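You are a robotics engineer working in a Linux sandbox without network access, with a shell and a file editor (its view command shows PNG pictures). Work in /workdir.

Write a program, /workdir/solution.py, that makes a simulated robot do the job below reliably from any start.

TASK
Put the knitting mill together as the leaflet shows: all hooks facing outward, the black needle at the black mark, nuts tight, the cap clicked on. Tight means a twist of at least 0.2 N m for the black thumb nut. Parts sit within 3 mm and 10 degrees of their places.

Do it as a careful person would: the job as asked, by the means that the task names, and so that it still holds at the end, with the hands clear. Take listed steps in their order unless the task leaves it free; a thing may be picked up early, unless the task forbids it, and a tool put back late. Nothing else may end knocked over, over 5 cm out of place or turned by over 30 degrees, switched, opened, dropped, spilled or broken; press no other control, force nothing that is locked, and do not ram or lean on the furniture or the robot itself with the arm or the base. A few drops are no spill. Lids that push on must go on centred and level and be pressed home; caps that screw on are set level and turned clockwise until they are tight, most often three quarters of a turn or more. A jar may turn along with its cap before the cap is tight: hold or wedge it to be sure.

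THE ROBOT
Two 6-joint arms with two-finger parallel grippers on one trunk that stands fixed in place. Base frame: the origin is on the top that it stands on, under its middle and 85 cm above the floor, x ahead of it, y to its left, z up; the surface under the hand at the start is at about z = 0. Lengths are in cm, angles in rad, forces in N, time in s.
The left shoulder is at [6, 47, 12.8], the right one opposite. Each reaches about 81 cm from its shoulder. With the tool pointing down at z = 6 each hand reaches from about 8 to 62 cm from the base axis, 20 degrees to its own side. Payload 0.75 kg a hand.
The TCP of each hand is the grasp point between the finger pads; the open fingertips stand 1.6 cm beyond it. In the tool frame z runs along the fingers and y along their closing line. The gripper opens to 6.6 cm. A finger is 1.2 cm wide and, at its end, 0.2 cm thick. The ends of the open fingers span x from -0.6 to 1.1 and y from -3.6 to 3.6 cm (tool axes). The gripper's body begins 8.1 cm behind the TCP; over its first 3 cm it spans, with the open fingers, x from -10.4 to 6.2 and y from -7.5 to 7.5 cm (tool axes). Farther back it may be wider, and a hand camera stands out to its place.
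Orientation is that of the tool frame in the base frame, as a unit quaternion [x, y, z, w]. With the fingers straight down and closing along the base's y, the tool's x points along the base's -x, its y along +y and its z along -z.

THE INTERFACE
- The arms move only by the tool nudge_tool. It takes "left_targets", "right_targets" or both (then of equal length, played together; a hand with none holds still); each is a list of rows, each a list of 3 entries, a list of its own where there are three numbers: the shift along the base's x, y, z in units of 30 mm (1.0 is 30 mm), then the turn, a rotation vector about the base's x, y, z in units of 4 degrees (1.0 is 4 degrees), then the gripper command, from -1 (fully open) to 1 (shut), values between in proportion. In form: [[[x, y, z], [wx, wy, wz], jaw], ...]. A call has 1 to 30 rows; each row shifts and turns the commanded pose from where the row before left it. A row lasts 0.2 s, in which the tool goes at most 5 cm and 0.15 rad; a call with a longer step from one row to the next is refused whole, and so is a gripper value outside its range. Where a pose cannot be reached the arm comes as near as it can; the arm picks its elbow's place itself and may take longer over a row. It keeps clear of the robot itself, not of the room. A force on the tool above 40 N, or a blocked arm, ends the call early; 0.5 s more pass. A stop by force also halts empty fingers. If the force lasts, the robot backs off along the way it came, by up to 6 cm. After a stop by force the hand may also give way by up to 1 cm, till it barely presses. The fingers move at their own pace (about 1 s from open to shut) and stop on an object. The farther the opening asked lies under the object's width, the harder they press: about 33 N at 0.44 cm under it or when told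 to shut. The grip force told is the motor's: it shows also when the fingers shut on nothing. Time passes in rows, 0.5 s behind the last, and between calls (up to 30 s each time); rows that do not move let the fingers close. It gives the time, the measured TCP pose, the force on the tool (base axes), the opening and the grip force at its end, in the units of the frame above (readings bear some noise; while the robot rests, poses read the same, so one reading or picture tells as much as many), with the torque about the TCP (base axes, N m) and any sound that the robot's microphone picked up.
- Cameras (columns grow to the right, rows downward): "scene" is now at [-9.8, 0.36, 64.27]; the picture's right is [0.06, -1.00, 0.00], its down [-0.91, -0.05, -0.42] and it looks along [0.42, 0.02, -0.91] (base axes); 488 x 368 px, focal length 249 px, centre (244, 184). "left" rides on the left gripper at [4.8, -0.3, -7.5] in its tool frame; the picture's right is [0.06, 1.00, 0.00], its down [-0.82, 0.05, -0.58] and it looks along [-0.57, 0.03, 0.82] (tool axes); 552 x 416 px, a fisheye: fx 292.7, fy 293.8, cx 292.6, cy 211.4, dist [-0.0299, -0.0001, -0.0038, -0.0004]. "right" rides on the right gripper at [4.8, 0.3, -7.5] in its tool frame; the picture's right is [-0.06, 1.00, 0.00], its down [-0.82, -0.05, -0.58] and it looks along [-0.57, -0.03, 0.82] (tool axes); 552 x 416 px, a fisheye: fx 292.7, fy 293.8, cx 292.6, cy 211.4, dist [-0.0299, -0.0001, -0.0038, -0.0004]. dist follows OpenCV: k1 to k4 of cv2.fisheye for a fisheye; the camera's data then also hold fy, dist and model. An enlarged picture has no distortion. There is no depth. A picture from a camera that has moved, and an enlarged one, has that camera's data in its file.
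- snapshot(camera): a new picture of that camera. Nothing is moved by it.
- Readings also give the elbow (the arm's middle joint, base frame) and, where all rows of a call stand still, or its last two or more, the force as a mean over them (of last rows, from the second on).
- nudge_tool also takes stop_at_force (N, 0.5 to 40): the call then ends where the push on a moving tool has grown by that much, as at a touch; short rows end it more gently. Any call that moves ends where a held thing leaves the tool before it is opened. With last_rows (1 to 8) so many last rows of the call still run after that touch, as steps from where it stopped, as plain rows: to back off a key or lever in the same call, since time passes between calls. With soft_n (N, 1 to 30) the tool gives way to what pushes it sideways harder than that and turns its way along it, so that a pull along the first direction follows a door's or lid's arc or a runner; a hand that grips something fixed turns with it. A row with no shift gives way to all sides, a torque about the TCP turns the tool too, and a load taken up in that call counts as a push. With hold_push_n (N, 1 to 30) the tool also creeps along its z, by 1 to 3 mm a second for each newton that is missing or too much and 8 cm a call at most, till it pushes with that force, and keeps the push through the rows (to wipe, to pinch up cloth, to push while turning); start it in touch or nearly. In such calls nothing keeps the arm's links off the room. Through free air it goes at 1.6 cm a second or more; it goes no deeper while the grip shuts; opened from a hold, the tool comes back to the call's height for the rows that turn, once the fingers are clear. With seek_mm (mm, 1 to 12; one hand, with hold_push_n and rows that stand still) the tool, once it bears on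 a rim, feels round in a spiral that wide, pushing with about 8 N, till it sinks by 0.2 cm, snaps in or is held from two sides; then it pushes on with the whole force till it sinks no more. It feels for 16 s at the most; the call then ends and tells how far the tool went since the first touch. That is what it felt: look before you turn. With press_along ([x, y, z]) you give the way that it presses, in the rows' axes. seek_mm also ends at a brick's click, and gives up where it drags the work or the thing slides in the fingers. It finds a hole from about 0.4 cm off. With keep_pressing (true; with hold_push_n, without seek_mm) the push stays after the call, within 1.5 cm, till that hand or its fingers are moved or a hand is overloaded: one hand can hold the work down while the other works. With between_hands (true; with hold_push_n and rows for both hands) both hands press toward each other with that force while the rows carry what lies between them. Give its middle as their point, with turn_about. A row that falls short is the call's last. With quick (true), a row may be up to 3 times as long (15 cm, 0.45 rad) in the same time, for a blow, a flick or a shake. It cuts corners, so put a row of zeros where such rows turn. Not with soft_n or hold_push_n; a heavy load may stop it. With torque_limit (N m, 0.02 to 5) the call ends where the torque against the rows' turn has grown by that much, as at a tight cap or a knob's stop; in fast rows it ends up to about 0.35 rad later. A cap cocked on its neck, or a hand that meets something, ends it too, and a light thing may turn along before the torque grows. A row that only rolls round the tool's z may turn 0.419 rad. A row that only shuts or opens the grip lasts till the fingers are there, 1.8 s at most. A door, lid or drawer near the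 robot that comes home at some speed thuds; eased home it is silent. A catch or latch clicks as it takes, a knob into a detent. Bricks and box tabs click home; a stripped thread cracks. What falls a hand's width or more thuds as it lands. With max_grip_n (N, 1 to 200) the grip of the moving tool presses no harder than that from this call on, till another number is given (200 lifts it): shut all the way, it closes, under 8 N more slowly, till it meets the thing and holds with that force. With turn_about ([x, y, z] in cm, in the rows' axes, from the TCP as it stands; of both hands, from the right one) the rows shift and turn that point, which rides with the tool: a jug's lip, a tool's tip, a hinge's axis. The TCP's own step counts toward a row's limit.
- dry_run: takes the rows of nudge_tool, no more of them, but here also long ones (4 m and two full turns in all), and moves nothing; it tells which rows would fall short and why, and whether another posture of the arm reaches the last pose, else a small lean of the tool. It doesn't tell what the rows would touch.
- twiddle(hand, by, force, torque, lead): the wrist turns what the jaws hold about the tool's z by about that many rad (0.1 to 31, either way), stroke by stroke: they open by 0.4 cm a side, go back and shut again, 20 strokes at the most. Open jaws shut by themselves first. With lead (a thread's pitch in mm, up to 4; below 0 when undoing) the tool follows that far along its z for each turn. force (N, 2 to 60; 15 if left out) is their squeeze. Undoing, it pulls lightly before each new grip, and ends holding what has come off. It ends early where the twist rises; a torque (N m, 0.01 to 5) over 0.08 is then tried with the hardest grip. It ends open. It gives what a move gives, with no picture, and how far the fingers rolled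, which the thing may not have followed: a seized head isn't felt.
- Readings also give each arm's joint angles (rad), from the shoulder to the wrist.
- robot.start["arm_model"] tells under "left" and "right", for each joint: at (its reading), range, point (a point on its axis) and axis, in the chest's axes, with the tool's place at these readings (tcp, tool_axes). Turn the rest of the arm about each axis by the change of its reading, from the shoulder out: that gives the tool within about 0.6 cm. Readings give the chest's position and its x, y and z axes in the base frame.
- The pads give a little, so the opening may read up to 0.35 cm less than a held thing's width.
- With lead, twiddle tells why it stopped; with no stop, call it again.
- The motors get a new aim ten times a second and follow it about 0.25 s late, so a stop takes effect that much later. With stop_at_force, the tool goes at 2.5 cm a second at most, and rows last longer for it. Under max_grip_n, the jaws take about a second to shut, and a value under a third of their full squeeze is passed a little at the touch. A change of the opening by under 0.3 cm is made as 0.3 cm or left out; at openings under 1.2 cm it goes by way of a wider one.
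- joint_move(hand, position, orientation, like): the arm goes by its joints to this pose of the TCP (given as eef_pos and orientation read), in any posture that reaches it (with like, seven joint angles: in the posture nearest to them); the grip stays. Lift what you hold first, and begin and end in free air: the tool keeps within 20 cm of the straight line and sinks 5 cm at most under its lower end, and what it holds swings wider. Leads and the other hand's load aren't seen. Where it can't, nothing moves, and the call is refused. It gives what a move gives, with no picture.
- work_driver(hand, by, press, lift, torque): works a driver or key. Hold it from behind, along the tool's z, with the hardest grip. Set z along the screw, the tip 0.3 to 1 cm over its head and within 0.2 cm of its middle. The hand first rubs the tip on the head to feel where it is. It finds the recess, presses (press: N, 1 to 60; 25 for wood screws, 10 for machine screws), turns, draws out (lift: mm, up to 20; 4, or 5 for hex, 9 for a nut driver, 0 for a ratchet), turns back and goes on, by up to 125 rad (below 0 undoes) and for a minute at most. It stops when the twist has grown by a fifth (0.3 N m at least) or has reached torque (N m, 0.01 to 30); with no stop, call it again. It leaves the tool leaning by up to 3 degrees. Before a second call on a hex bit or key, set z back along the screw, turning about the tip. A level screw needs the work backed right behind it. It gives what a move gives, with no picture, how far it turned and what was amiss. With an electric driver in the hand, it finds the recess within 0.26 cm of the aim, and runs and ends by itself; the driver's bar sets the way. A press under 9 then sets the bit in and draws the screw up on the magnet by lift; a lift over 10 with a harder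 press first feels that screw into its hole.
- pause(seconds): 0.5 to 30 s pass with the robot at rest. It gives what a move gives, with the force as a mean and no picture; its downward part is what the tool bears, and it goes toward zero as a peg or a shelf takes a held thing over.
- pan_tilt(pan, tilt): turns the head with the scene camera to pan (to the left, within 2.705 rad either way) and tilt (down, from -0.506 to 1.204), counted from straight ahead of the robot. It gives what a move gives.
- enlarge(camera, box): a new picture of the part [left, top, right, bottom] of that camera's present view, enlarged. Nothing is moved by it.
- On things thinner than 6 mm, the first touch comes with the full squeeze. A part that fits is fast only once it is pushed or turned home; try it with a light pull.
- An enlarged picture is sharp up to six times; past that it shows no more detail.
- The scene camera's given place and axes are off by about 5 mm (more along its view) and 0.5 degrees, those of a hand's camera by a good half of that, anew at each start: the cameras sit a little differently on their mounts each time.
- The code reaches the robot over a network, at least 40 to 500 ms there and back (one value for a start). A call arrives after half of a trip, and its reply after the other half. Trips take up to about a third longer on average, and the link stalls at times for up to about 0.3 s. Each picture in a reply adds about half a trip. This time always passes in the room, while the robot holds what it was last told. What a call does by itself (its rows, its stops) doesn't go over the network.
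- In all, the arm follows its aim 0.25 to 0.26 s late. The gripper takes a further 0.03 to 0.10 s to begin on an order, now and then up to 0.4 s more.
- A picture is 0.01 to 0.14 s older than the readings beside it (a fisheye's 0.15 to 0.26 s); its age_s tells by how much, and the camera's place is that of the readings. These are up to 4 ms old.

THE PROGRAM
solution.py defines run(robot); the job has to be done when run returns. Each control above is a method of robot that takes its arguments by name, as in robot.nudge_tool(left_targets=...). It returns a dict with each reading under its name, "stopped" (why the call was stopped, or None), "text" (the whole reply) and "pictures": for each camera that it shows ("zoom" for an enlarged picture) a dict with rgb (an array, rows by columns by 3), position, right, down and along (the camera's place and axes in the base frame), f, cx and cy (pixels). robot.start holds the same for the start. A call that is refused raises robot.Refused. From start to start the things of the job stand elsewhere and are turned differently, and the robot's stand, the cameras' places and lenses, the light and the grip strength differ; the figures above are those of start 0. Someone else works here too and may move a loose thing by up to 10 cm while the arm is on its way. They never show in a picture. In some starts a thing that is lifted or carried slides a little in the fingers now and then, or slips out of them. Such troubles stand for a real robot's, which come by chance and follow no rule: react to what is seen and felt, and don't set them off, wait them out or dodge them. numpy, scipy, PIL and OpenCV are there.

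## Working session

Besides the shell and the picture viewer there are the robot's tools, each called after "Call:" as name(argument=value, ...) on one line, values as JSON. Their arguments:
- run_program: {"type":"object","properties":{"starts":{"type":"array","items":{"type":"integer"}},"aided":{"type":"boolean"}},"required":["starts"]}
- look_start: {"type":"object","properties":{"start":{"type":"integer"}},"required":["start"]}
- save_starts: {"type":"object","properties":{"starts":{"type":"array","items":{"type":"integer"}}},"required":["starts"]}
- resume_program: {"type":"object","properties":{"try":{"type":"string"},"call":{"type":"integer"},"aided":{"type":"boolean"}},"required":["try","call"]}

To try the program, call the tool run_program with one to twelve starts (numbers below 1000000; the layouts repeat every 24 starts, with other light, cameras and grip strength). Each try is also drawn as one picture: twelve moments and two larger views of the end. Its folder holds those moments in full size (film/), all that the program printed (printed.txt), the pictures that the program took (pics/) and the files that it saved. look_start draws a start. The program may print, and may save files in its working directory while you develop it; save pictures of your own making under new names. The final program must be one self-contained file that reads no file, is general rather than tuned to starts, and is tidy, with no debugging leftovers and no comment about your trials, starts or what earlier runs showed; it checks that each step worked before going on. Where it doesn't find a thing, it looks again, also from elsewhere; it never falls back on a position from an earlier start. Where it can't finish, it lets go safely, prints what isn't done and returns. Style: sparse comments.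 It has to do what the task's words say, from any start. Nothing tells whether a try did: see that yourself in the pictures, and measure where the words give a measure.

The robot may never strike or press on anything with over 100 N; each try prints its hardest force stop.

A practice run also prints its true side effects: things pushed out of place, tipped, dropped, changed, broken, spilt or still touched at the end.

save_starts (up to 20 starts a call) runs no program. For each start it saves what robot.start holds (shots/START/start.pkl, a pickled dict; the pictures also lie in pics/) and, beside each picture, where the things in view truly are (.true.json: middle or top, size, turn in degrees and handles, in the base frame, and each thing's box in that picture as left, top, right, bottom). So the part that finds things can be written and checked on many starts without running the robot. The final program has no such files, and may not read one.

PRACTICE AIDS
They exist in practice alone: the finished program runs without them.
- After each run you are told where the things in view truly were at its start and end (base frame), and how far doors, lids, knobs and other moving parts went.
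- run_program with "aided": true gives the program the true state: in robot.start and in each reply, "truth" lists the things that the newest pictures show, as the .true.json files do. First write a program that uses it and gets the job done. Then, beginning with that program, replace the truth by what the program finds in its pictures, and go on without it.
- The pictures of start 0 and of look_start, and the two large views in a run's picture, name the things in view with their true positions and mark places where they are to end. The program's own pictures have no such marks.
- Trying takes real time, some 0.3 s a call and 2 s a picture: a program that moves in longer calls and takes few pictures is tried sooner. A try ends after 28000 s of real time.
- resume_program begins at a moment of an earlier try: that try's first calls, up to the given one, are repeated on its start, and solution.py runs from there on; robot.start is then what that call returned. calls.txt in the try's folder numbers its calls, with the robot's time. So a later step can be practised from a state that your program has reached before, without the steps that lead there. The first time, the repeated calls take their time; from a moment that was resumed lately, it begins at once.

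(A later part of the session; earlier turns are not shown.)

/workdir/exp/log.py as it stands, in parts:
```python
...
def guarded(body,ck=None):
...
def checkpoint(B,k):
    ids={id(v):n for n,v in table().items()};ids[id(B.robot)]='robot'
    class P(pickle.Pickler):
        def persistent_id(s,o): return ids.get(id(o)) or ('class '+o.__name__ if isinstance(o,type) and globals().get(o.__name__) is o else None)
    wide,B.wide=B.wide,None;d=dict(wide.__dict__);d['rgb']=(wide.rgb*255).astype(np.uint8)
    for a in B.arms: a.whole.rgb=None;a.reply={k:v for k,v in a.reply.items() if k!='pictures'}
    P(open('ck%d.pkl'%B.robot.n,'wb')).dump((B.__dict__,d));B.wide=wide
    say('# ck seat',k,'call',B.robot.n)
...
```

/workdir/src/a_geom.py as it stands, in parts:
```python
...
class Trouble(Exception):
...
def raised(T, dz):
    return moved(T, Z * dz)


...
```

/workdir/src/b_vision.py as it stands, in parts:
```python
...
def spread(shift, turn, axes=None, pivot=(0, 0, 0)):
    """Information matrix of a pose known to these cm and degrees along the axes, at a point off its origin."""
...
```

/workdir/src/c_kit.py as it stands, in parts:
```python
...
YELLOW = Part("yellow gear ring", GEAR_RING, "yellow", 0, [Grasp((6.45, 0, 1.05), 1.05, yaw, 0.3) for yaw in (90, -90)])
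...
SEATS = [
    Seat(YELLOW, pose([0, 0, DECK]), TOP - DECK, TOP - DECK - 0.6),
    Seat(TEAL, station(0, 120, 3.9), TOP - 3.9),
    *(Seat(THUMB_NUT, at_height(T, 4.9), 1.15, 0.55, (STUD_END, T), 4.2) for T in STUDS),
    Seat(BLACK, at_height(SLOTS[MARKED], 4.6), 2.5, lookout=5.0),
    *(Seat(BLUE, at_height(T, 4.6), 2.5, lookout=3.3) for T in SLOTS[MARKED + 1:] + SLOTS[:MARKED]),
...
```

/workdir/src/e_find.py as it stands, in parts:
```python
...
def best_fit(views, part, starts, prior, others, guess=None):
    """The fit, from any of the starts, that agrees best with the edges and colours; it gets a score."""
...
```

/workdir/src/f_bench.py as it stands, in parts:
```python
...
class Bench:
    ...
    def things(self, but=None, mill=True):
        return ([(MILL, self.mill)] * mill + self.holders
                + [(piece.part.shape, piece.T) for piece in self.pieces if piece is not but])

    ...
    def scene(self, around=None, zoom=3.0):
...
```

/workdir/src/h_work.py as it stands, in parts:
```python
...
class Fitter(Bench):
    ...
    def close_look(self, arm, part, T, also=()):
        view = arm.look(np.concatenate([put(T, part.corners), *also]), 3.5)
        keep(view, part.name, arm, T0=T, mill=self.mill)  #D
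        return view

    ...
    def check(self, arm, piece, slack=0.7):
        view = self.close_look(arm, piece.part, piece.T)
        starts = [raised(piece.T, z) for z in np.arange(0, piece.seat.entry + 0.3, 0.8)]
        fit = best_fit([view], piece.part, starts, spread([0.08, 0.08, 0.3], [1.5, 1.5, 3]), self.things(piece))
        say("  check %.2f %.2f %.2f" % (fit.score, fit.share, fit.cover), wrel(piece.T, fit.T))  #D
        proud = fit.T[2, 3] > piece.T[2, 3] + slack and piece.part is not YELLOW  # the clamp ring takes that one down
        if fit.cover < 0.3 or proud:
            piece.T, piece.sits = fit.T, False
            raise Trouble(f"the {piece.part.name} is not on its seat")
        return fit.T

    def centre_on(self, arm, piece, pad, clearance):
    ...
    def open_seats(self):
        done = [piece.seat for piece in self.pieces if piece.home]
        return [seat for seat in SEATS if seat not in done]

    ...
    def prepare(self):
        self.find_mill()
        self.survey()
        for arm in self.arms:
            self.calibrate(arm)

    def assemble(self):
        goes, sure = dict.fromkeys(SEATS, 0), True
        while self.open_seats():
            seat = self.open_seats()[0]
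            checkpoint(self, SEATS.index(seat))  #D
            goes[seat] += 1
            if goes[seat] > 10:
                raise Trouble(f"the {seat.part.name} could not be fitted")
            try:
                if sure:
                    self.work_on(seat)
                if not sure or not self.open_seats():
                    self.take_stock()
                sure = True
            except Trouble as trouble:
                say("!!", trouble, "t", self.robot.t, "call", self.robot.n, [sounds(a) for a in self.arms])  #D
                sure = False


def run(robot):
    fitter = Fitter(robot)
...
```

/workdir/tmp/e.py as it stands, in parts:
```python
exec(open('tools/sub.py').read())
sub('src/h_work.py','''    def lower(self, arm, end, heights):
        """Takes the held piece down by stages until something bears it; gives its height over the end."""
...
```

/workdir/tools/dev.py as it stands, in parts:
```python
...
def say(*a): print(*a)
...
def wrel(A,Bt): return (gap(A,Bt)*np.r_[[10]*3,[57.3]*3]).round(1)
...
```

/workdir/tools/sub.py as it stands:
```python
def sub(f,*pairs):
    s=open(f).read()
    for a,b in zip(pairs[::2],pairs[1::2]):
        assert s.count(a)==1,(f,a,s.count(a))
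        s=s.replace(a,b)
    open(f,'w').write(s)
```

```bash
cd /workdir && cat src/g_plan.py; cat final.sh mk.sh; cat exp/log.py exp/e22.py exp/e33.py; cat tmp/k1.py; cat tmp/sum.sh; ls -la runs/*/views.pkl | awk '{print $5,$9}'
```

```text
# ---------------------------------------------------------------- planning

HOVER = 3.5


class Plan:
    """Which arm takes a piece by which grasp, where it lies and where it goes."""

    def __init__(self, cost, arm, piece, grasp, start, seat, turn):
        self.cost, self.arm, self.piece, self.grasp = cost, arm, piece, grasp
        self.start, self.seat, self.turn = start, seat, turn

    def repeats(self, other):
        off = gap(self.start @ self.grasp.T, other.start @ other.grasp.T)
        return self.arm is other.arm and norm(off[:3]) < 1 and norm(off[3:]) < 10 * DEG


def room(tool, opening, points):
    """The least gap between the hand and the points."""
    solids = fingers(round(opening, 1)) + PALM
    lowest = min(put(tool, s.corners)[:, 2].min() for s in solids)
    local = put(inv(tool), points[points[:, 2] > lowest])
    gaps = [2.0]
    for solid in solids:
        near = local[((local > solid.corners.min(0) - 1) & (local < solid.corners.max(0) + 1)).all(1)]
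        gaps += [-solid.depth(near).max()] if len(near) else []
    return min(gaps)


def stance_cost(bench, arm, tool, opening, rise, points):
    """What speaks against the hand being at a pose and rising from it; infinite if it cannot."""
    if tool[2, 2] > -0.3 or abs(tool[2, 1]) > 0.72:
        return np.inf
    tips = put(tool, np.concatenate([s.corners for s in fingers(round(opening, 1))]))
    palm = put(tool, np.concatenate([s.corners for s in PALM]))
    sunk = (bench.ground(tips) - tips[:, 2]).max()
    if sunk > 0.35 or (palm[:, 2] - bench.ground(palm)).min() < 1.2:
        return np.inf
    gap_left = room(tool, opening, points)
    q = arm.angles(tool) if gap_left > -0.15 else None
    high = None if q is None else arm.angles(raised(tool, rise))
    if high is None:
        return np.inf
    margin = min((np.minimum(a - arm.limits[:, 0], arm.limits[:, 1] - a)).min() for a in (q, high))
    return (12 * max(0, 0.55 - gap_left) ** 2 + 15 * max(0, 0.1 - gap_left) + 8 * max(0, sunk) + 3 * max(0, 0.15 - margin)
            + 0.15 * abs(q[5]) + 4 * max(0, tool[2, 2] + 0.62) + 8 * tool[2, 1] ** 2 + 0.4 * abs(q[3])
            + 0.04 * max(0, norm(tool[:2, 3] - arm.points[0, :2]) - 42))


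def plans(bench, piece, start, seats):
    """All ways to carry a piece from a pose to one of the seats, the best first."""
    part, points, found = piece.part, bench.obstacles(piece), []
    own = np.concatenate([s.edges[:, 0] for s in part.shape])
    near = {seat: points[np.linalg.norm(points - put(T, part.middle), axis=1) < 24]
            for seat, T in [(None, start)] + [(seat, bench.mill @ seat.T) for seat in seats]}
    for grasp, arm in itertools.product(part.grasps, bench.arms):
        if room(grasp.T, grasp.width + grasp.play + 0.3, own) < -0.05 or (grasp.play and seats[0].entry):
            continue
        picks = sorted(((stance_cost(bench, arm, start @ turn @ grasp.T, grasp.opening, HOVER, near[None]), start @ turn)
                        for turn in part.turns), key=lambda pick: pick[0])
        if picks[0][0] == np.inf:
            continue
        places = [(seat.cost + stance_cost(bench, arm, raised(bench.mill @ seat.T @ turn @ grasp.T, seat.release),
                                           grasp.width + 0.7, seat.entry + seat.lookout + 0.5 - seat.release, near[seat]),
                   seat, turn)
                  for seat in seats for turn in part.turns]
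        more, seat, turn = min(places, key=lambda place: place[0])
        found += [Plan(grasp.cost + cost + more, arm, piece, grasp, T, seat, turn)
                  for cost, T in picks[:3] if cost + more < np.inf]
    for plan in found:
        plan.cost += 0.6 * sum(map(plan.repeats, bench.tried))
    return sorted(found, key=lambda plan: plan.cost)


def stands(bench, piece):
    """Where a long part can be stood up for a new grip."""
    if piece.part is GREEN and piece.holder is not MILL:
        socket = SEATS[-1]
        return [Seat(GREEN, socket.T @ key, socket.entry, 0.0, socket.landmark, socket.lookout, cost=2)
                for key in GREEN.keys[1:]]
    if piece.part not in (BLUE, BLACK) or piece.holder is RACK:
        return []
    holes = [T @ pose([0, y, 0]) for shape, T in bench.holders if shape is RACK for y in RACK_HOLES]
    return [Seat(piece.part, inv(bench.mill) @ T @ key, 2.0, cost=2) for T in holes for key in piece.part.keys
            if all(norm(other.T[:3, 3] - T[:3, 3]) > 1 for other in bench.pieces)]


def free_spots(bench, piece, seat):
    """Places on the board where a piece can be laid so that a second grip gets it to its seat."""
    points = bench.obstacles(piece)
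    points = points[points[:, 2] > BOARD + 0.1, :2]
    rest = max(piece.part.rests, key=lambda rest: rest[2, :3] @ piece.T[2, :3])
    rest = moved(rest, -put(rest, piece.part.middle) * [1, 1, 0])
    spots = []
    for xs, ys in ((range(18, 30), range(18, 30)), (range(18, 30), range(-29, -17)), (range(10, 13), range(-4, 5))):
        free, x, y = max((np.linalg.norm(points - (x, y), axis=1).min(), x, y) for x in xs for y in ys)
        for yaw in range(0, piece.part.yaws(rest) or 1, 45) if free > piece.part.radius else ():
            T = pose([x, y, 0], rot(Z * yaw * DEG)) @ rest
            onward = plans(bench, piece, T, [seat] + stands(bench, piece))
            spots += [Seat(piece.part, inv(bench.mill) @ T, 0.0, 0.1, cost=3 + plan.cost) for plan in onward[:1]]
    return spots


#!/bin/bash
cd /workdir; cat src/*.py | grep -v '  #D$' | cat -s > tmp/final_raw.py
python3 - <<'P'
import re
s=open('/workdir/tmp/final_raw.py').read()
s=re.sub(r'\n\n(?=(def |class |@functools|# -----))', '\n\n\n', s)
s=re.sub(r'(# -{20,}[^\n]*)\n\n\n', r'\1\n\n', s)
open('/workdir/solution.py','w').write(s.rstrip()+'\n')
P
python3 -c "import ast;ast.parse(open('solution.py').read())"; wc -l solution.py; grep -nE 'say\(|keep\(|LAGLOG|checkpoint|#D' solution.py
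#!/bin/bash
cd /workdir; cat src/*.py exp/log.py "$1" > solution.py; python3 -c "import ast;ast.parse(open('solution.py').read())"
import pickle, time
np.set_printoptions(precision=2, suppress=True, linewidth=200)
SAVED=[];LAGLOG=[];LOG=[]
def say(*a):
    LOG.append(' '.join(str(x) for x in a))
def keep(v,tag,a=None,**k):
    if a is not None: k.update(side=a.side,width=a.width)
    d=dict(v.__dict__);d['rgb']=(v.rgb*255).round().astype(np.uint8);d['hands']=[];d.pop('fingers',0);d['tag']=tag;d.update(k);SAVED.append(d);say('   [%d %s]'%(len(SAVED)-1,tag));return v
def dump(extra=None):
    pickle.dump((SAVED,extra),open('views.pkl','wb'));pickle.dump(LAGLOG,open('lag.pkl','wb'));open('log.txt','w').write('\n'.join(LOG)+'\n')
MM=np.r_[[10]*3,[57.3]*3]
def rel(A,Bt):
    D=inv(A)@Bt;return (np.r_[D[:3,3],rotvec(D[:3,:3])]*MM).round(1)
def wrel(A,Bt): return (gap(A,Bt)*MM).round(1)
def sounds(a): return [l[:90] for l in a.reply['text'].split('\n')[0:] if not l.startswith(('left_','right_','chest','head pan','left joints','right joints','t:','stops so far')) and l.strip() and l not in QUIET]
QUIET=set();MOUTH=False
def brief(r): return ' / '.join(l for l in r['text'].split('\n') if not any(l.startswith(k) for k in ('left_','right_','chest','head pan','left joints','right joints')))
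TRUTH={}
class Spy:
    def __init__(s,r): s.r=r;s.n=0;s.t=0
    def __getattr__(s,k):
        f=getattr(s.r,k)
        if k in('start','Refused'): return f
        def g(**a):
            r=f(**a);s.n+=1;s.t=r.get('t',s.t)
            if r.get('truth'):
                TRUTH['now']=r['truth']
            return r
        return g
def truth(name,near=None):
    L=TRUTH.get('now',[]);L=L.get('things',[]) if isinstance(L,dict) else L
    L=[t for t in L if name in t['name']]
    if near is not None: L=sorted(L,key=lambda t:norm(np.array(t['centre'][:2])-near[:2]))[:1]
    return [{k:v for k,v in t.items() if k not in('box',)} for t in L]
def guarded(body,ck=None):
    def run(robot):
        robot=Spy(robot);B=restore(ck,robot) if ck else Fitter(robot)
        try: body(B,robot)
        except Exception:
            import traceback;say(traceback.format_exc());print(traceback.format_exc()[-600:])
        finally: dump(dict(mill=B.mill))
    return run

def table():
    G=globals();T={}
    for k,v in list(G.items()):
        if isinstance(v,Part):
            T['part '+k]=v
            for i,g in enumerate(v.grasps): T.setdefault('grasp %s %d'%(k,i),g)
    for k in ('MILL','RACK','BLOCK'): T[k]=G[k]
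    for i,s in enumerate(SEATS): T['seat %d'%i]=s
    return T
def checkpoint(B,k):
    ids={id(v):n for n,v in table().items()};ids[id(B.robot)]='robot'
    class P(pickle.Pickler):
        def persistent_id(s,o): return ids.get(id(o)) or ('class '+o.__name__ if isinstance(o,type) and globals().get(o.__name__) is o else None)
    wide,B.wide=B.wide,None;d=dict(wide.__dict__);d['rgb']=(wide.rgb*255).astype(np.uint8)
    for a in B.arms: a.whole.rgb=None;a.reply={k:v for k,v in a.reply.items() if k!='pictures'}
    P(open('ck%d.pkl'%B.robot.n,'wb')).dump((B.__dict__,d));B.wide=wide
    say('# ck seat',k,'call',B.robot.n)
def restore(path,robot):
    T=table();T['robot']=robot
    class U(pickle.Unpickler):
        def persistent_load(s,n): return globals()[n[6:]] if n.startswith('class ') else T[n]
    st,d=U(open(path,'rb')).load();B=Fitter.__new__(Fitter);B.__dict__.update({'tried':[],**st})
    B.wide=View.__new__(View);B.wide.__dict__.update(d);B.wide.rgb=d['rgb'].astype(np.float32)/255
    robot.n=int(path.split('ck')[-1][:-4]);return B
def body(B,robot):
    B.prepare()
    B.assemble()
    say('DONE',len(B.open_seats()),'t',robot.t,'calls',robot.n)
    B.scene();B.scene(B.mill[:3,3]+4*Z,4)
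run=guarded(body)
WANT=SEATS[:1];DROPS={}
def setup(k): DROPS[YELLOW.name]=[(0.2,0.35,0.5,0.65,0.8)[k%5]]
TRAVEL=Fitter.travel
def dropping(self,arm,end,load=None,but=None):
    if load is not None and self.plan is not None and DROPS.get(self.plan.piece.part.name):
        s=DROPS[self.plan.piece.part.name].pop(0)
        self.park(*(o for o in self.arms if o is not arm));self.parked.discard(arm)
        a,b,_=self.route(arm,arm.true(),end,load,but)
        T=moved(a,gap(a,b)*s);arm.fly(a,T);say('== DROP',s,put(T@self.held,self.plan.piece.part.middle))
        arm.grip(min(OPEN,arm.width+0.6));arm.grip(0)
        raise Trouble('dropped')
    return TRAVEL(self,arm,end,load,but)
Fitter.travel=dropping
Fitter.open_seats=lambda self:[s for s in WANT if s not in [p.seat for p in self.pieces if p.home]]
def body(B,robot):
    setup(int(abs(robot.start['left_eef_pos'][0])*100))
    B.prepare()
    B.assemble()
    say('DONE',len(B.open_seats()),'t',robot.t,'calls',robot.n)
    B.scene();B.scene(B.mill[:3,3]+4*Z,4)
run=guarded(body)
exec(open('/workdir/tools/dev.py').read())
import re
res={}
for d in sorted(glob.glob('runs/038_start*')):
    A,_=load(d[5:]);L=open(d+'/log.txt').read();out=[];placed=[]
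    for i,name in re.findall(r'\[(\d+) ([a-z ]+)\]\n  check',L):
        v=A[int(i)];part=[s.part for s in SEATS if s.part.name==name][0];T=v.T0
        if len(part.keys)>1:
            others=[(MILL,v.mill)]+placed
            sc=[best_fit([v],part,[T@k],spread([0.08,0.08,0.3],[1.5,1.5,3]),others).score for k in part.keys]
            out.append('%s%.2f'%(name[2] if part is not GREEN else 'G',sc[0]-max(sc[1:])))
        placed.append((part.shape,T))
    print(d[5:],' '.join(out),flush=True)
#!/bin/bash
cd /workdir; python3 tmp/stat.py $1 | sed -E 's/ [0-9]+:1( |$)/ /g; s/ [0-9]+:1( |$)/ /g; s/ [0-9]+:1( |$)/ /g'
for d in runs/$1_start*; do echo "--- $d $(grep twist $d/log.txt | awk '{printf $2" "}') $(grep HEARD $d/log.txt | awk '{printf $2" "}') $(grep DONE $d/log.txt)"; grep -E '^!!|Error' $d/log.txt | cut -c1-150 | head -${2:-8}; done
865 runs/008_start0/views.pkl
38426366 runs/011_start0/views.pkl
12711155 runs/015_start1/views.pkl
12711155 runs/015_start10/views.pkl
12711155 runs/015_start12/views.pkl
12711155 runs/015_start2/views.pkl
12711155 runs/015_start4/views.pkl
12711155 runs/015_start6/views.pkl
12711155 runs/015_start8/views.pkl
12711155 runs/015_start9/views.pkl
38784942 runs/016_start0/views.pkl
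5930753 runs/017_start0/views.pkl
5930753 runs/017_start5/views.pkl
30255283 runs/021_start0/views.pkl
30255283 runs/021_start12/views.pkl
18228224 runs/026_start2/views.pkl
18280824 runs/028_start15/views.pkl
16124332 runs/028_start4/views.pkl
16124332 runs/028_start7/views.pkl
292 runs/031_start28/views.pkl
292 runs/032_start28/views.pkl
292 runs/033_start28/views.pkl
8989679 runs/034_start11/views.pkl
33037310 runs/036_start1/views.pkl
35193802 runs/036_start16/views.pkl
33037310 runs/036_start2/views.pkl
33037310 runs/036_start4/views.pkl
31959064 runs/037_start10/views.pkl
32498187 runs/037_start13/views.pkl
4575000 runs/039_start28/views.pkl
26696251 runs/040_start28/views.pkl
16959317 runs/041_start28/views.pkl
```

```bash
cd /workdir && cat tools/dev.py tools/sub.py; sed -i "s#glob.glob('runs/038_start\*')#sys.argv[1:]#; s#^import re#import re,sys#" tmp/k1.py; for r in 021_start0 021_start12 026_start2 028_start4 028_start7 028_start15; do echo $r $(grep -c check runs/$r/log.txt) $(grep '^==' runs/$r/log.txt | awk '{printf $2" "}'); done; timeout 500 python3 tmp/k1.py runs/021_start0 runs/021_start12 runs/026_start2 runs/028_start4 runs/028_start7 runs/028_start15
```

```text
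import pickle,sys,glob,json
from scipy.optimize import least_squares
LAGLOG=[];MOUTH=False
def say(*a): print(*a)
def keep(v,*a,**k): return v
def rel(A,Bt):
    D=inv(A)@Bt;return (np.r_[D[:3,3],rotvec(D[:3,:3])]*np.r_[[10]*3,[57.3]*3]).round(1)
def wrel(A,Bt): return (gap(A,Bt)*np.r_[[10]*3,[57.3]*3]).round(1)
for f in sorted(glob.glob('/workdir/src/*.py')): exec(open(f).read())
np.set_printoptions(precision=3, suppress=True, linewidth=200)
def oldviews(path):
    L=pickle.load(open(path,'rb'));out=[];last=None
    for n,k,r in L:
        if 'left_eef_pos' in r: last=r
        if n in('snapshot','enlarge'):
            c=View(list(r['pictures'].values())[0]);c.name=k['camera'];c.r=last;c.zoom=n=='enlarge';c.hands=[];out.append(c)
    return L,out
def overlay(view,things,scale=3,box=None,fit=None):
    im=cv2.resize((view.rgb*255).clip(0,255).astype(np.uint8),None,fx=scale,fy=scale,interpolation=cv2.INTER_CUBIC)
    for i,(s,T) in enumerate(things):
        _,uv,*_=contour(view,s,T,view.hands+things[:i]+things[i+1:])
        for u in (uv+.5)*scale-.5: cv2.circle(im,tuple(np.round(u*16).astype(int)),10,(0,0,255),-1,cv2.LINE_AA,4)
    if box is not None: im=im[int(box[1]*scale):int(box[3]*scale),int(box[0]*scale):int(box[2]*scale)]
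    return im
def sheet(ims,cols,out='/workdir/tmp/m.png'):
    h=max(i.shape[0] for i in ims);w=max(i.shape[1] for i in ims)
    M=np.zeros((h*((len(ims)+cols-1)//cols),w*cols,3),np.uint8)
    for k,i in enumerate(ims): M[k//cols*h:k//cols*h+i.shape[0],k%cols*w:k%cols*w+i.shape[1]]=i
    cv2.imwrite(out,M[...,::-1])
def ortho(view,z,xr,yr,res=40):
    xx,yy=np.meshgrid(np.arange(xr[1],xr[0],-1/res),np.arange(yr[1],yr[0],-1/res),indexing='ij')
    im=(view.sample(view.project(np.stack([xx,yy,0*xx+z],-1)))*255).astype(np.uint8)
    for x in range(int(np.ceil(xr[0])),int(xr[1])+1):
        for y in range(int(np.ceil(yr[0])),int(yr[1])+1):
            cv2.circle(im,(int((yr[1]-y)*res),int((xr[1]-x)*res)),1,(0,0,255),-1)
    return im
def allsolids(shape): return [x for s in shape for x in [s]+list(s.holes)]
def refine(build,par,obs,fixed=(),rounds=3,reach=3,sig=0.3,quiet=False):
    """obs: list of dict(views,T,prior,others); build(par)->shape"""
    names=[k for k in par if k not in fixed];par=dict(par);par0=dict(par)
    for it in range(rounds):
        shape=build(par);S=allsolids(shape);C=np.concatenate([s.corners for s in S])
        dC=np.array([(np.concatenate([s.corners for s in allsolids(build({**par,k:par[k]+1e-3}))])-C)/1e-3 for k in names])
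        PP=[];DD=[];o0=0
        for s in S:
            n=len(s.corners)
            for P,run in s.edges[:,:2]:
                v=s.corners-P;t=v@unit(run);on=np.linalg.norm(v-t[:,None]*unit(run),axis=1)<1e-4
                i=np.where(on&(t<0),t,-1e9).argmax();j=np.where(on&(t>0),t,1e9).argmin();w=-t[i]/(t[j]-t[i])
                PP.append(P);DD.append((1-w)*dC[:,o0+i]+w*dC[:,o0+j])
            o0+=n
        from scipy.spatial import cKDTree
        tree=cKDTree(PP);DD=np.array(DD);n=len(names)+1
        H=np.diag([sig**-2]*(n-1)+[1.]);g=np.r_[[(par0[k]-par[k])/sig**2 for k in names],0];e2=0;ws=0
        for o in obs:
            o.setdefault('T0',o['T'])
            f=Fit(o['views'],shape,o['T0'],o['prior'],o.get('others',()),reaches=(reach+2,reach,reach),start=o['T']);o['T']=f.T;o['fit']=f
            if not hasattr(f,'found'): continue
            J=[];M=[];W=[]
            for view,local,target,normal,w,con in f.found:
                P=put(f.T,local);uv=view.project(P)
                G=1e3*np.stack([((view.project(P+1e-3*e)-uv)*normal).sum(1) for e in np.eye(3)],1)
                D=DD[tree.query(local)[1]]@f.T[:3,:3].T
                J.append(np.c_[np.einsum('nkj,nj->nk',D,G),con,G,np.cross(P-f.T[:3,3],G)]);m=((target-uv)*normal).sum(1)
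                M.append(m);W.append(w/(1+(m/(reach/2.5))**2)**2)
            J=np.concatenate(J);M=np.concatenate(M);W=np.concatenate(W)
            A=J.T@(J*W[:,None]);b=J.T@(M*W);A[n:,n:]+=o['prior'];b[n:]+=o['prior']@gap(f.T,o['T0'])
            K=A[:n,n:]@np.linalg.inv(A[n:,n:]);H+=A[:n,:n]-K@A[n:,:n];g+=b[:n]-K@b[n:];e2+=W@M**2;ws+=W.sum()
        d=np.linalg.solve(H,g)
        for k,x in zip(names,d): par[k]+=x
        if not quiet: print('round',it,'rms %.3f'%np.sqrt(e2/ws),'bias px %.2f'%d[-1],'step %.3f'%abs(d[:-1]).max())
    sd=np.sqrt(np.diag(np.linalg.inv(H)))
    print(', '.join('%s=%.3f(%.0f)'%(k,par[k],1000*s) for k,s in zip(names,sd)))
    return par
class LazyView(View):
    def __init__(s): pass
    def __getattr__(s,k):
        if k=='rgb':
            s.rgb=s.u8.astype(np.float32)/255;return s.rgb
        raise AttributeError(k)
def load(run):
    S,extra=pickle.load(open(glob.glob(f'/workdir/runs/{run}'+('' if 'start' in run else '*')+'/views.pkl')[0],'rb'));out=[]
    for d in S:
        v=LazyView();d['u8']=d.pop('rgb');v.__dict__.update(d);out.append(v)
        if 'tool' in d and 'width' in d: v.hands=[(fingers(round(v.width,2)),v.tool)]
    return out,extra
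def raw(v,scale=1,text=None):
    im=cv2.resize((v.rgb*255).astype(np.uint8),None,fx=scale,fy=scale,interpolation=cv2.INTER_CUBIC)
    if text is not None: cv2.putText(im,str(text),(4,16),0,.55,(255,0,0),2)
    return im
class Par(dict): __getattr__=dict.__getitem__
def wire(view,things,scale=1,box=None,hidden=False,col=(0,0,255)):
    im=cv2.resize((view.rgb*255).clip(0,255).astype(np.uint8),None,fx=scale,fy=scale,interpolation=cv2.INTER_CUBIC)
    eye=view.T[:3,3]
    for shape,T in things:
        for s in shape:
            e=put(inv(T),eye);fr=(s.edges[:,2:]*(e-s.edges[:,0])[:,None]).sum(-1)>0
            sharp=(s.edges[:,2]*s.edges[:,3]).sum(1)<.8
            P=put(T,np.concatenate([s.edges[(fr[:,0]!=fr[:,1])|(sharp&fr.any(1))][:,0],s.rims[:,0]]))
            d,_=cast(things,eye,unit(P-eye));ok=(d>np.linalg.norm(P-eye,axis=1)-.1)|hidden
            uv=view.project(P[ok]);uv=uv[view.shows(uv,0)]
            for u in (uv+.5)*scale-.5: cv2.circle(im,tuple(np.round(u*16).astype(int)),12,col,-1,cv2.LINE_AA,4)
    if box is not None: im=im[int(box[1]*scale):int(box[3]*scale),int(box[0]*scale):int(box[2]*scale)]
    return im
def triang(pairs):
    A=np.zeros((3,3));b=np.zeros(3)
    for v,uv in pairs:
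        d=v.rays(np.array(uv,float));M=np.eye(3)-np.outer(d,d);A+=M;b+=M@v.T[:3,3]
    P=np.linalg.solve(A,b)
    return P,[round(norm(v.project(P)-uv),1) for v,uv in pairs]
def crop(v,P,half,size=360,text=None,things=None):
    u=v.project(np.array(P,float));r=half*v.f[0]/norm(v.T[:3,3]-P);s=size/(2*r)
    im=wire(v,things or [],s)
    M=np.array([[1,0,-(u[0]+.5-r)*s],[0,1,-(u[1]+.5-r)*s]]);im=cv2.warpAffine(im,M.round(),(size,size))
    if text is not None: cv2.putText(im,str(text),(4,16),0,.55,(255,0,0),2)
    return im
def uncrop(v,P,half,size,xy):
    u=v.project(np.array(P,float));r=half*v.f[0]/norm(v.T[:3,3]-P);s=size/(2*r)
    o=np.round(-(u+.5-r)*s);return (np.array(xy)-o+.5)/s-.5
def sens(build,par,names):
    from scipy.spatial import cKDTree
    shape=build(par);S=allsolids(shape);C=np.concatenate([s.corners for s in S])
    dC=np.array([(np.concatenate([s.corners for s in allsolids(build({**par,k:par[k]+1e-3}))])-C)/1e-3 for k in names])
    PP=[];DD=[];o0=0
    for s in S:
        for P,run in s.edges[:,:2]:
            v=s.corners-P;t=v@unit(run);on=np.linalg.norm(v-t[:,None]*unit(run),axis=1)<1e-4
            i=np.where(on&(t<0),t,-1e9).argmax();j=np.where(on&(t>0),t,1e9).argmin();w=-t[i]/(t[j]-t[i])
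            PP.append(P);DD.append((1-w)*dC[:,o0+i]+w*dC[:,o0+j])
        o0+=len(s.corners)
    return shape,cKDTree(PP),np.array(DD)
def refine_fixed(build,par,views,sig={},rounds=(12,8,5,3,2),others=lambda v:[]):
    """build(par,view)->shape in the views' frame"""
    names=[k for k in par if sig.get(k,.3)>0];par=dict(par);par0=dict(par);sg=np.array([sig.get(k,.3) for k in names])
    for reach in rounds:
        J=[];M=[];W=[]
        for v in views:
            shape,tree,DD=sens(lambda p:build(Par(p),v),par,names)
            P,uv,normal,own,beyond=contour(v,shape,np.eye(4),others(v))
            if not len(uv): continue
            m,w,con=find_edges(v,uv,normal,own,beyond,reach)
            G=1e3*np.stack([((v.project(P+1e-3*e)-uv)*normal).sum(1) for e in np.eye(3)],1)
            J.append(np.c_[np.einsum('nkj,nj->nk',DD[tree.query(P)[1]],G),con*(v.dist is None),con*(v.dist is not None)]);M.append(m);W.append(w)
        J,M,W=map(np.concatenate,(J,M,W));d=np.zeros(J.shape[1])
        for sc in (reach,reach/2,reach/3):
            w=W/(1+((M-J@d)/sc)**2)**2
            H=J.T@(J*w[:,None])+np.diag(np.r_[sg**-2,4,4]);d=np.linalg.solve(H,J.T@(M*w)+np.r_[[par0[k]-par[k] for k in names]/sg**2,0,0])
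        for k,x in zip(names,d): par[k]+=x
        print('reach',reach,'share %.2f'%(w.sum()/len(w)),'rms %.2f'%np.sqrt(w@(M-J@d)**2/w.sum()),'bloom',d[-2:])
    print(', '.join('%s=%.3f(%.0f)'%(k,par[k],1000*s) for k,s in zip(names,np.sqrt(np.diag(np.linalg.inv(H))))))
    return par
def sub(f,*pairs):
    s=open(f).read()
    for a,b in zip(pairs[::2],pairs[1::2]):
        assert s.count(a)==1,(f,a,s.count(a))
        s=s.replace(a,b)
    open(f,'w').write(s)
021_start0 1 16
021_start12 1 16
026_start2 1 19 19
028_start4 2
028_start7 2
028_start15 2
021_start0 
021_start12 
026_start2 G0.31
028_start15 
028_start4 
028_start7 
```

```bash
cd /workdir && python3 - <<'P'
exec(open('tools/sub.py').read())
sub('src/h_work.py',
'''        view = self.close_look(arm, piece.part, piece.T)
        starts = [raised(piece.T, z) for z in np.arange(0, piece.seat.entry + 0.3, 0.8)]
        fit = best_fit([view], piece.part, starts, spread([0.08, 0.08, 0.3], [1.5, 1.5, 3]), self.things(piece))
        say("  check %.2f %.2f %.2f" % (fit.score, fit.share, fit.cover), wrel(piece.T, fit.T))  #D
        proud = fit.T[2, 3] > piece.T[2, 3] + slack and piece.part is not YELLOW  # the clamp ring takes that one down
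        if fit.cover < 0.3 or proud:
            piece.T, piece.sits = fit.T, False
            raise Trouble(f"the {piece.part.name} is not on its seat")
        return fit.T
''',
'''        """Makes sure that a piece is down on its seat and faces the right way; gives its pose as seen."""
        part, others = piece.part, self.things(piece)
        view, prior = self.close_look(arm, part, piece.T), spread([0.08, 0.08, 0.3], [1.5, 1.5, 3])
        fit = best_fit([view], part, [raised(piece.T, z) for z in np.arange(0, piece.seat.entry + 0.3, 0.8)], prior, others)
        rivals = [best_fit([view], part, [fit.T @ key], prior, others) for key in part.keys[1:]]
        say("  check %.2f %.2f %.2f" % (fit.score, fit.share, fit.cover), wrel(piece.T, fit.T), "margin", [round(fit.score - r.score, 2) for r in rivals])  #D
        turned = [rival for rival in rivals if rival.score > fit.score + 0.06]
        proud = fit.T[2, 3] > piece.T[2, 3] + slack and part is not YELLOW  # the clamp ring takes that one down
        if fit.cover < 0.3 or proud or turned:
            piece.T, piece.sits = max(turned + [fit], key=lambda fit: fit.score).T, False
            raise Trouble(f"the {part.name} is not on its seat")
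        return fit.T
''',
'''        goes, sure = dict.fromkeys(SEATS, 0), True
        while self.open_seats():
            seat = self.open_seats()[0]
            checkpoint(self, SEATS.index(seat))  #D
            goes[seat] += 1
            if goes[seat] > 10:
''',
'''        goes, sure = dict.fromkeys(SEATS, 0), True
        while self.open_seats():
            seat = self.open_seats()[0]
            checkpoint(self, SEATS.index(seat))  #D
            goes[seat] += 1 if sure else 0.5
            if goes[seat] > 13:
''',
'''                sure = False


def run''',
'''                self.tried += self.tried[-1:] * 2 * sure
                sure = False


def run''')
P
cat tmp/plan2.py; timeout 550 python3 tmp/plan2.py 038_start29 038_start25 2>&1 | tail -20
```

```text
exec(open('tools/dev.py').read())
exec(open('exp/log.py').read())
import time
class R:
    n=0
    def dry_run(s,**k): return dict(text='')
for run in sys.argv[1:]:
    ck=sorted(glob.glob(f'runs/{run}/ck*.pkl'),key=lambda f:int(f.split('ck')[-1][:-4]))[0]
    B=restore(ck,R());out=[];t0=time.time()
    for k,seat in enumerate(SEATS):
        for n in range(4):
            try: p=B.choose(seat)
            except Exception as e: out.append(f'{k}:FAIL {e}');break
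            T0,T1=p.start@p.grasp.T,B.mill@p.seat.T@p.turn@p.grasp.T
            out.append('%d%s:%.1f'%(k,p.arm.side[0],p.cost)+('' if k<18 else str([(round(heading(-T[:3,0])/DEG),round(180-tilt(T)/DEG)) for T in (T0,T1)]))+'*'*(p.seat is not seat))
            pc=p.piece;pc.T=B.mill@p.seat.T@p.turn;pc.holder=MILL if p.seat.T[2,3]>BOARD+1 else RACK if p.seat.entry else None
            if p.seat is seat: pc.seat=seat;break
    print(run,' '.join(out),'%.0fs'%(time.time()-t0),flush=True)
038_start29 0l:0.4 1r:0.6 2r:0.6 3l:0.0 4l:0.7 5r:0.6 6r:0.5 7r:0.6 8r:0.7 9r:0.9 10r:1.1 11l:0.8 12l:0.7 13l:0.5 14l:0.5 15l:0.6 16r:0.4 17:FAIL 'R' object has no attribute 'enlarge' 18l:0.5[(-26, 5), (-89, 0)] 19l:4.7[(-2, 50), (126, 40)] 15s
038_start25 0l:0.4 1r:0.6 2r:0.6 3l:0.1 4l:0.7 5r:0.6 6r:0.5 7r:0.5 8r:0.7 9r:0.9 10r:1.0 11l:0.9 12l:0.7 13l:0.6 14l:0.5 15l:0.6 16r:0.4 17r:0.3 18l:0.5[(-176, 1), (-90, 0)] 19l:4.1[(58, 26), (35, 60)]* 19l:1.7[(-55, 15), (35, 15)] 21s
```

```bash
cd /workdir && grep -n "turned = \|goes\[seat\]\|self.tried +=" src/h_work.py; ls runs | tail -5; cat exp/drop.py; cat tmp/stat.py
```

```text
228:            piece.turned = 1.5
240:        turned = [rival for rival in rivals if rival.score > fit.score + 0.06]
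382:            goes[seat] += 1 if sure else 0.5
383:            if goes[seat] > 13:
393:                self.tried += self.tried[-1:] * 2 * sure
038_start35
038_start36
039_start28
040_start28
041_start28
TRAVEL=Fitter.travel
def dropping(self,arm,end,load=None,but=None):
    if load is not None and self.plan is not None and DROPS.get(self.plan.piece.part.name):
        s=DROPS[self.plan.piece.part.name].pop(0)
        self.park(*(o for o in self.arms if o is not arm));self.parked.discard(arm)
        a,b,_=self.route(arm,arm.true(),end,load,but)
        T=moved(a,gap(a,b)*s);arm.fly(a,T);say('== DROP',s,put(T@self.held,self.plan.piece.part.middle))
        arm.grip(min(OPEN,arm.width+0.6));arm.grip(0)
        raise Trouble('dropped')
    return TRAVEL(self,arm,end,load,but)
Fitter.travel=dropping
Fitter.open_seats=lambda self:[s for s in WANT if s not in [p.seat for p in self.pieces if p.home]]
def body(B,robot):
    setup(int(abs(robot.start['left_eef_pos'][0])*100))
    B.prepare()
    B.assemble()
    say('DONE',len(B.open_seats()),'t',robot.t,'calls',robot.n)
    B.scene();B.scene(B.mill[:3,3]+4*Z,4)
run=guarded(body)
import sys,re,glob
for d in sorted(glob.glob(f'/workdir/runs/{sys.argv[1]}_start*')):
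    out=[];cur=None;last=99
    for l in open(d+'/log.txt'):
        if l.startswith('== '):
            cur=[l.split()[1],0,''];out.append(cur);last=-99
        elif l.startswith('!!') and cur: cur[2]+='!';cur=None
        elif l.startswith('   lower') and cur:
            h=float(l.split()[1])
            if h>last: cur[1]+=1
            last=h
    print(d.split('_')[-1],' '.join(f'{a}:{b}{c}' for a,b,c in out if b or a not in map(str,range(5,16))))
```

```bash
cd /workdir && cat > exp/e35.py <<'P'
WANT=[SEATS[19]]
Fitter.open_seats=lambda self:[s for s in WANT if s not in [p.seat for p in self.pieces if p.home]]
def body(B,robot):
    B.prepare()
    B.assemble()
    say('DONE',len(B.open_seats()),'t',robot.t,'calls',robot.n)
    B.scene();B.scene(B.mill[:3,3]+4*Z,4)
run=guarded(body)
P
./mk.sh exp/e35.py; cp -r src tmp/src_042
```

```text
(no output)
```

Call:
run_program(starts=[5,29,25,1])

```text
start 5: the program ran to its end; ended at 237 s after 114 calls; force stops 0; side effects: none; picture: runs/042_start5/film.png
truly, at the start (base frame, cm): yellow gear ring middle [26.3, 34.4, 1.6], turned 64.0 degrees; teal clamp ring middle [24.8, -24.0, 1.4], turned -50.0 degrees; black hook needle middle [11.0, 21.4, 4.5], turned 180.0 degrees; blue hook needle middle [11.0, 17.8, 4.5], turned 180.0 degrees; blue hook needle middle [11.0, 14.2, 4.5], turned 180.0 degrees; blue hook needle middle [11.0, -14.2, 4.5], turned 180.0 degrees; blue hook needle middle [11.0, -17.8, 4.5], turned 180.0 degrees; blue hook needle middle [11.0, -21.4, 4.5], turned 180.0 degrees; blue hook needle middle [11.0, -25.0, 4.5], turned 180.0 degrees; blue hook needle middle [11.0, -28.6, 4.5], turned 180.0 degrees; blue hook needle middle [11.0, -32.2, 4.5], turned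 180.0 degrees; blue hook needle middle [11.0, 32.2, 4.5], turned 180.0 degrees; blue hook needle middle [11.0, 28.6, 4.5], turned 180.0 degrees; blue hook needle middle [11.0, 25.0, 4.5], turned 180.0 degrees; white crank wheel middle [10.9, -2.8, 4.2], turned -90.0 degrees; green yarn guide middle [19.3, 14.8, 1.5], turned -91.0 degrees
truly, at the end (base frame, cm): yellow gear ring middle [26.3, 34.4, 1.6], turned 64.0 degrees; teal clamp ring middle [24.8, -24.0, 1.4], turned -50.0 degrees; black hook needle middle [11.1, 21.4, 4.5], turned 180.0 degrees; blue hook needle middle [11.1, 17.8, 4.5], turned 180.0 degrees; blue hook needle middle [11.1, 14.2, 4.5], turned 180.0 degrees; blue hook needle middle [11.1, -14.2, 4.5], turned 180.0 degrees; blue hook needle middle [11.1, -17.8, 4.5], turned 180.0 degrees; blue hook needle middle [11.1, -21.4, 4.5], turned 180.0 degrees; blue hook needle middle [11.1, -25.0, 4.5], turned 180.0 degrees; blue hook needle middle [11.1, -28.6, 4.5], turned 180.0 degrees; blue hook needle middle [11.1, -32.2, 4.5], turned 180.0 degrees; blue hook needle middle [11.1, 32.2, 4.5], turned 180.0 degrees; blue hook needle middle [11.1, 28.6, 4.5], turned 180.0 degrees; blue hook needle middle [11.1, 25.0, 4.5], turned 180.0 degrees; white crank wheel middle [10.9, -2.8, 4.2], turned -90.0 degrees; green yarn guide middle [30.3, 4.4, 6.5], turned 35.0 degrees

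start 29: the program ran to its end; ended at 263 s after 112 calls; force stops 0; side effects: none; picture: runs/042_start29/film.png
truly, at the start (base frame, cm): yellow gear ring middle [26.3, 34.4, 1.6], turned 64.0 degrees; teal clamp ring middle [24.8, -24.0, 1.4], turned -50.0 degrees; blue hook needle middle [11.0, -21.4, 4.5], turned 180.0 degrees; blue hook needle middle [11.0, -25.0, 4.5], turned 180.0 degrees; blue hook needle middle [11.0, -28.6, 4.5], turned 180.0 degrees; blue hook needle middle [11.0, -32.2, 4.5], turned 180.0 degrees; blue hook needle middle [11.0, 32.2, 4.5], turned 180.0 degrees; blue hook needle middle [11.0, 28.6, 4.5], turned 180.0 degrees; blue hook needle middle [11.0, 25.0, 4.5], turned 180.0 degrees; white crank wheel middle [10.9, -2.8, 4.2], turned -90.0 degrees; green yarn guide middle [19.3, 14.8, 1.5], turned -91.0 degrees; orange row counter middle [2.0, 29.2, 1.1], turned -27.0 degrees; black thumb nut middle [11.1, 9.2, 1.7], turned -90.0 degrees; black thumb nut middle [11.1, 4.0, 1.7], turned -90.0 degrees; eyelet press lever middle [39.5, -48.0, 29.9], turned to -0.0 degrees (shut 0.0, open 50.0); eyelet press ram middle [42.0, -48.0, 10.9], slid to 0.0 (shut 0.0, open 2.2)
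truly, at the end (base frame, cm): yellow gear ring middle [26.3, 34.4, 1.6], turned 64.0 degrees; teal clamp ring middle [24.8, -24.0, 1.4], turned -50.0 degrees; black hook needle middle [11.1, 21.4, 4.5], turned 180.0 degrees; blue hook needle middle [11.1, 17.8, 4.5], turned 180.0 degrees; blue hook needle middle [11.1, 14.2, 4.5], turned 180.0 degrees; blue hook needle middle [11.1, -14.2, 4.5], turned 180.0 degrees; blue hook needle middle [11.1, -17.8, 4.5], turned 180.0 degrees; blue hook needle middle [11.1, -21.4, 4.5], turned 180.0 degrees; blue hook needle middle [11.1, -25.0, 4.5], turned 180.0 degrees; blue hook needle middle [11.1, -28.6, 4.5], turned 180.0 degrees; blue hook needle middle [11.1, -32.2, 4.5], turned 180.0 degrees; blue hook needle middle [11.1, 32.2, 4.5], turned 180.0 degrees; blue hook needle middle [11.1, 28.6, 4.5], turned 180.0 degrees; blue hook needle middle [11.1, 25.0, 4.5], turned 180.0 degrees; white crank wheel middle [10.9, -2.8, 4.2], turned -90.0 degrees; green yarn guide middle [30.2, 4.3, 6.5], turned 35.0 degrees
truly, parts that move: eyelet press lever turns from 0 (shut) to 50 (open) degrees: -0 at the start, -0 to -0 on the way, -0 at the end; eyelet press ram slides from 0 (shut) to 22 (open) mm: 0 at the start, 0 to 0 on the way, 0 at the end

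start 25: the program ran to its end; ended at 339 s after 144 calls; force stops 0; side effects: none; picture: runs/042_start25/film.png
truly, at the start (base frame, cm): yellow gear ring middle [29.7, 35.4, 1.3], turned -26.0 degrees; teal clamp ring middle [24.8, -24.0, 1.4], turned -50.0 degrees; blue hook needle middle [11.0, -17.8, 4.5], turned -180.0 degrees; blue hook needle middle [11.0, -21.4, 4.5], turned -180.0 degrees; blue hook needle middle [11.0, -25.0, 4.5], turned -180.0 degrees; blue hook needle middle [11.0, -28.6, 4.5], turned -180.0 degrees; blue hook needle middle [11.0, -32.2, 4.5], turned -180.0 degrees; blue hook needle middle [11.0, 32.2, 4.5], turned -180.0 degrees; blue hook needle middle [11.0, 28.6, 4.5], turned -180.0 degrees; blue hook needle middle [11.0, 25.0, 4.5], turned -180.0 degrees; white crank wheel middle [10.9, -2.8, 4.2], turned -90.0 degrees; green yarn guide middle [36.3, 14.9, 1.2], turned -28.0 degrees; orange row counter middle [0.2, 20.7, 1.1], turned -176.0 degrees; black thumb nut middle [11.1, 9.2, 1.7], turned -90.0 degrees; black thumb nut middle [11.1, 4.0, 1.7], turned -90.0 degrees; eyelet press lever middle [39.5, -48.0, 29.9], turned to -0.0 degrees (shut 0.0, open 50.0)
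truly, at the end (base frame, cm): yellow gear ring middle [29.7, 35.4, 1.3], turned -26.0 degrees; teal clamp ring middle [24.8, -24.0, 1.4], turned -50.0 degrees; black hook needle middle [11.0, 21.4, 4.5], turned 180.0 degrees; blue hook needle middle [11.0, 17.8, 4.5], turned 180.0 degrees; blue hook needle middle [11.0, 14.2, 4.5], turned 180.0 degrees; blue hook needle middle [11.0, -14.2, 4.5], turned 180.0 degrees; blue hook needle middle [11.0, -17.8, 4.5], turned 180.0 degrees; blue hook needle middle [11.0, -21.4, 4.5], turned 180.0 degrees; blue hook needle middle [11.0, -25.0, 4.5], turned 180.0 degrees; blue hook needle middle [11.0, -28.6, 4.5], turned 180.0 degrees; blue hook needle middle [11.0, -32.2, 4.5], turned 180.0 degrees; blue hook needle middle [11.1, 32.2, 4.5], turned 180.0 degrees; blue hook needle middle [11.1, 28.6, 4.5], turned 180.0 degrees; blue hook needle middle [11.0, 25.0, 4.5], turned 180.0 degrees; white crank wheel middle [10.9, -2.8, 4.2], turned -90.0 degrees; green yarn guide middle [30.2, 4.3, 6.5], turned 35.0 degrees
truly, parts that move: eyelet press lever turns from 0 (shut) to 50 (open) degrees: -0 at the start, -0 to -0 on the way, -0 at the end

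start 1: the program ran to its end; ended at 293 s after 145 calls; force stops 0; side effects: none; picture: runs/042_start1/film.png
truly, at the start (base frame, cm): yellow gear ring middle [29.7, 35.4, 1.3], turned -26.0 degrees; teal clamp ring middle [24.8, -24.0, 1.4], turned -50.0 degrees; black hook needle middle [11.0, 21.4, 4.5], turned -180.0 degrees; blue hook needle middle [11.0, 17.8, 4.5], turned -180.0 degrees; blue hook needle middle [11.0, 14.2, 4.5], turned -180.0 degrees; blue hook needle middle [11.0, -14.2, 4.5], turned -180.0 degrees; blue hook needle middle [11.0, -17.8, 4.5], turned -180.0 degrees; blue hook needle middle [11.0, -21.4, 4.5], turned -180.0 degrees; blue hook needle middle [11.0, -25.0, 4.5], turned -180.0 degrees; blue hook needle middle [11.0, -28.6, 4.5], turned -180.0 degrees; blue hook needle middle [11.0, -32.2, 4.5], turned -180.0 degrees; blue hook needle middle [11.0, 32.2, 4.5], turned -180.0 degrees; blue hook needle middle [11.0, 28.6, 4.5], turned -180.0 degrees; blue hook needle middle [11.0, 25.0, 4.5], turned -180.0 degrees; white crank wheel middle [10.9, -2.8, 4.2], turned -90.0 degrees; green yarn guide middle [36.3, 14.9, 1.2], turned -28.0 degrees
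truly, at the end (base frame, cm): yellow gear ring middle [29.7, 35.4, 1.3], turned -26.0 degrees; teal clamp ring middle [24.8, -24.0, 1.4], turned -50.0 degrees; black hook needle middle [11.0, 21.4, 4.5], turned -180.0 degrees; blue hook needle middle [11.0, 17.8, 4.5], turned -180.0 degrees; blue hook needle middle [11.0, 14.2, 4.5], turned -180.0 degrees; blue hook needle middle [11.0, -14.2, 4.5], turned -180.0 degrees; blue hook needle middle [11.0, -17.8, 4.5], turned -180.0 degrees; blue hook needle middle [11.0, -21.4, 4.5], turned -180.0 degrees; blue hook needle middle [11.0, -25.0, 4.5], turned -180.0 degrees; blue hook needle middle [11.0, -28.6, 4.5], turned -180.0 degrees; blue hook needle middle [11.0, -32.2, 4.5], turned -180.0 degrees; blue hook needle middle [11.0, 32.2, 4.5], turned -180.0 degrees; blue hook needle middle [11.0, 28.6, 4.5], turned -180.0 degrees; blue hook needle middle [11.0, 25.0, 4.5], turned -180.0 degrees; white crank wheel middle [10.9, -2.8, 4.2], turned -90.0 degrees; green yarn guide middle [30.3, 4.4, 6.6], turned 35.0 degrees
```

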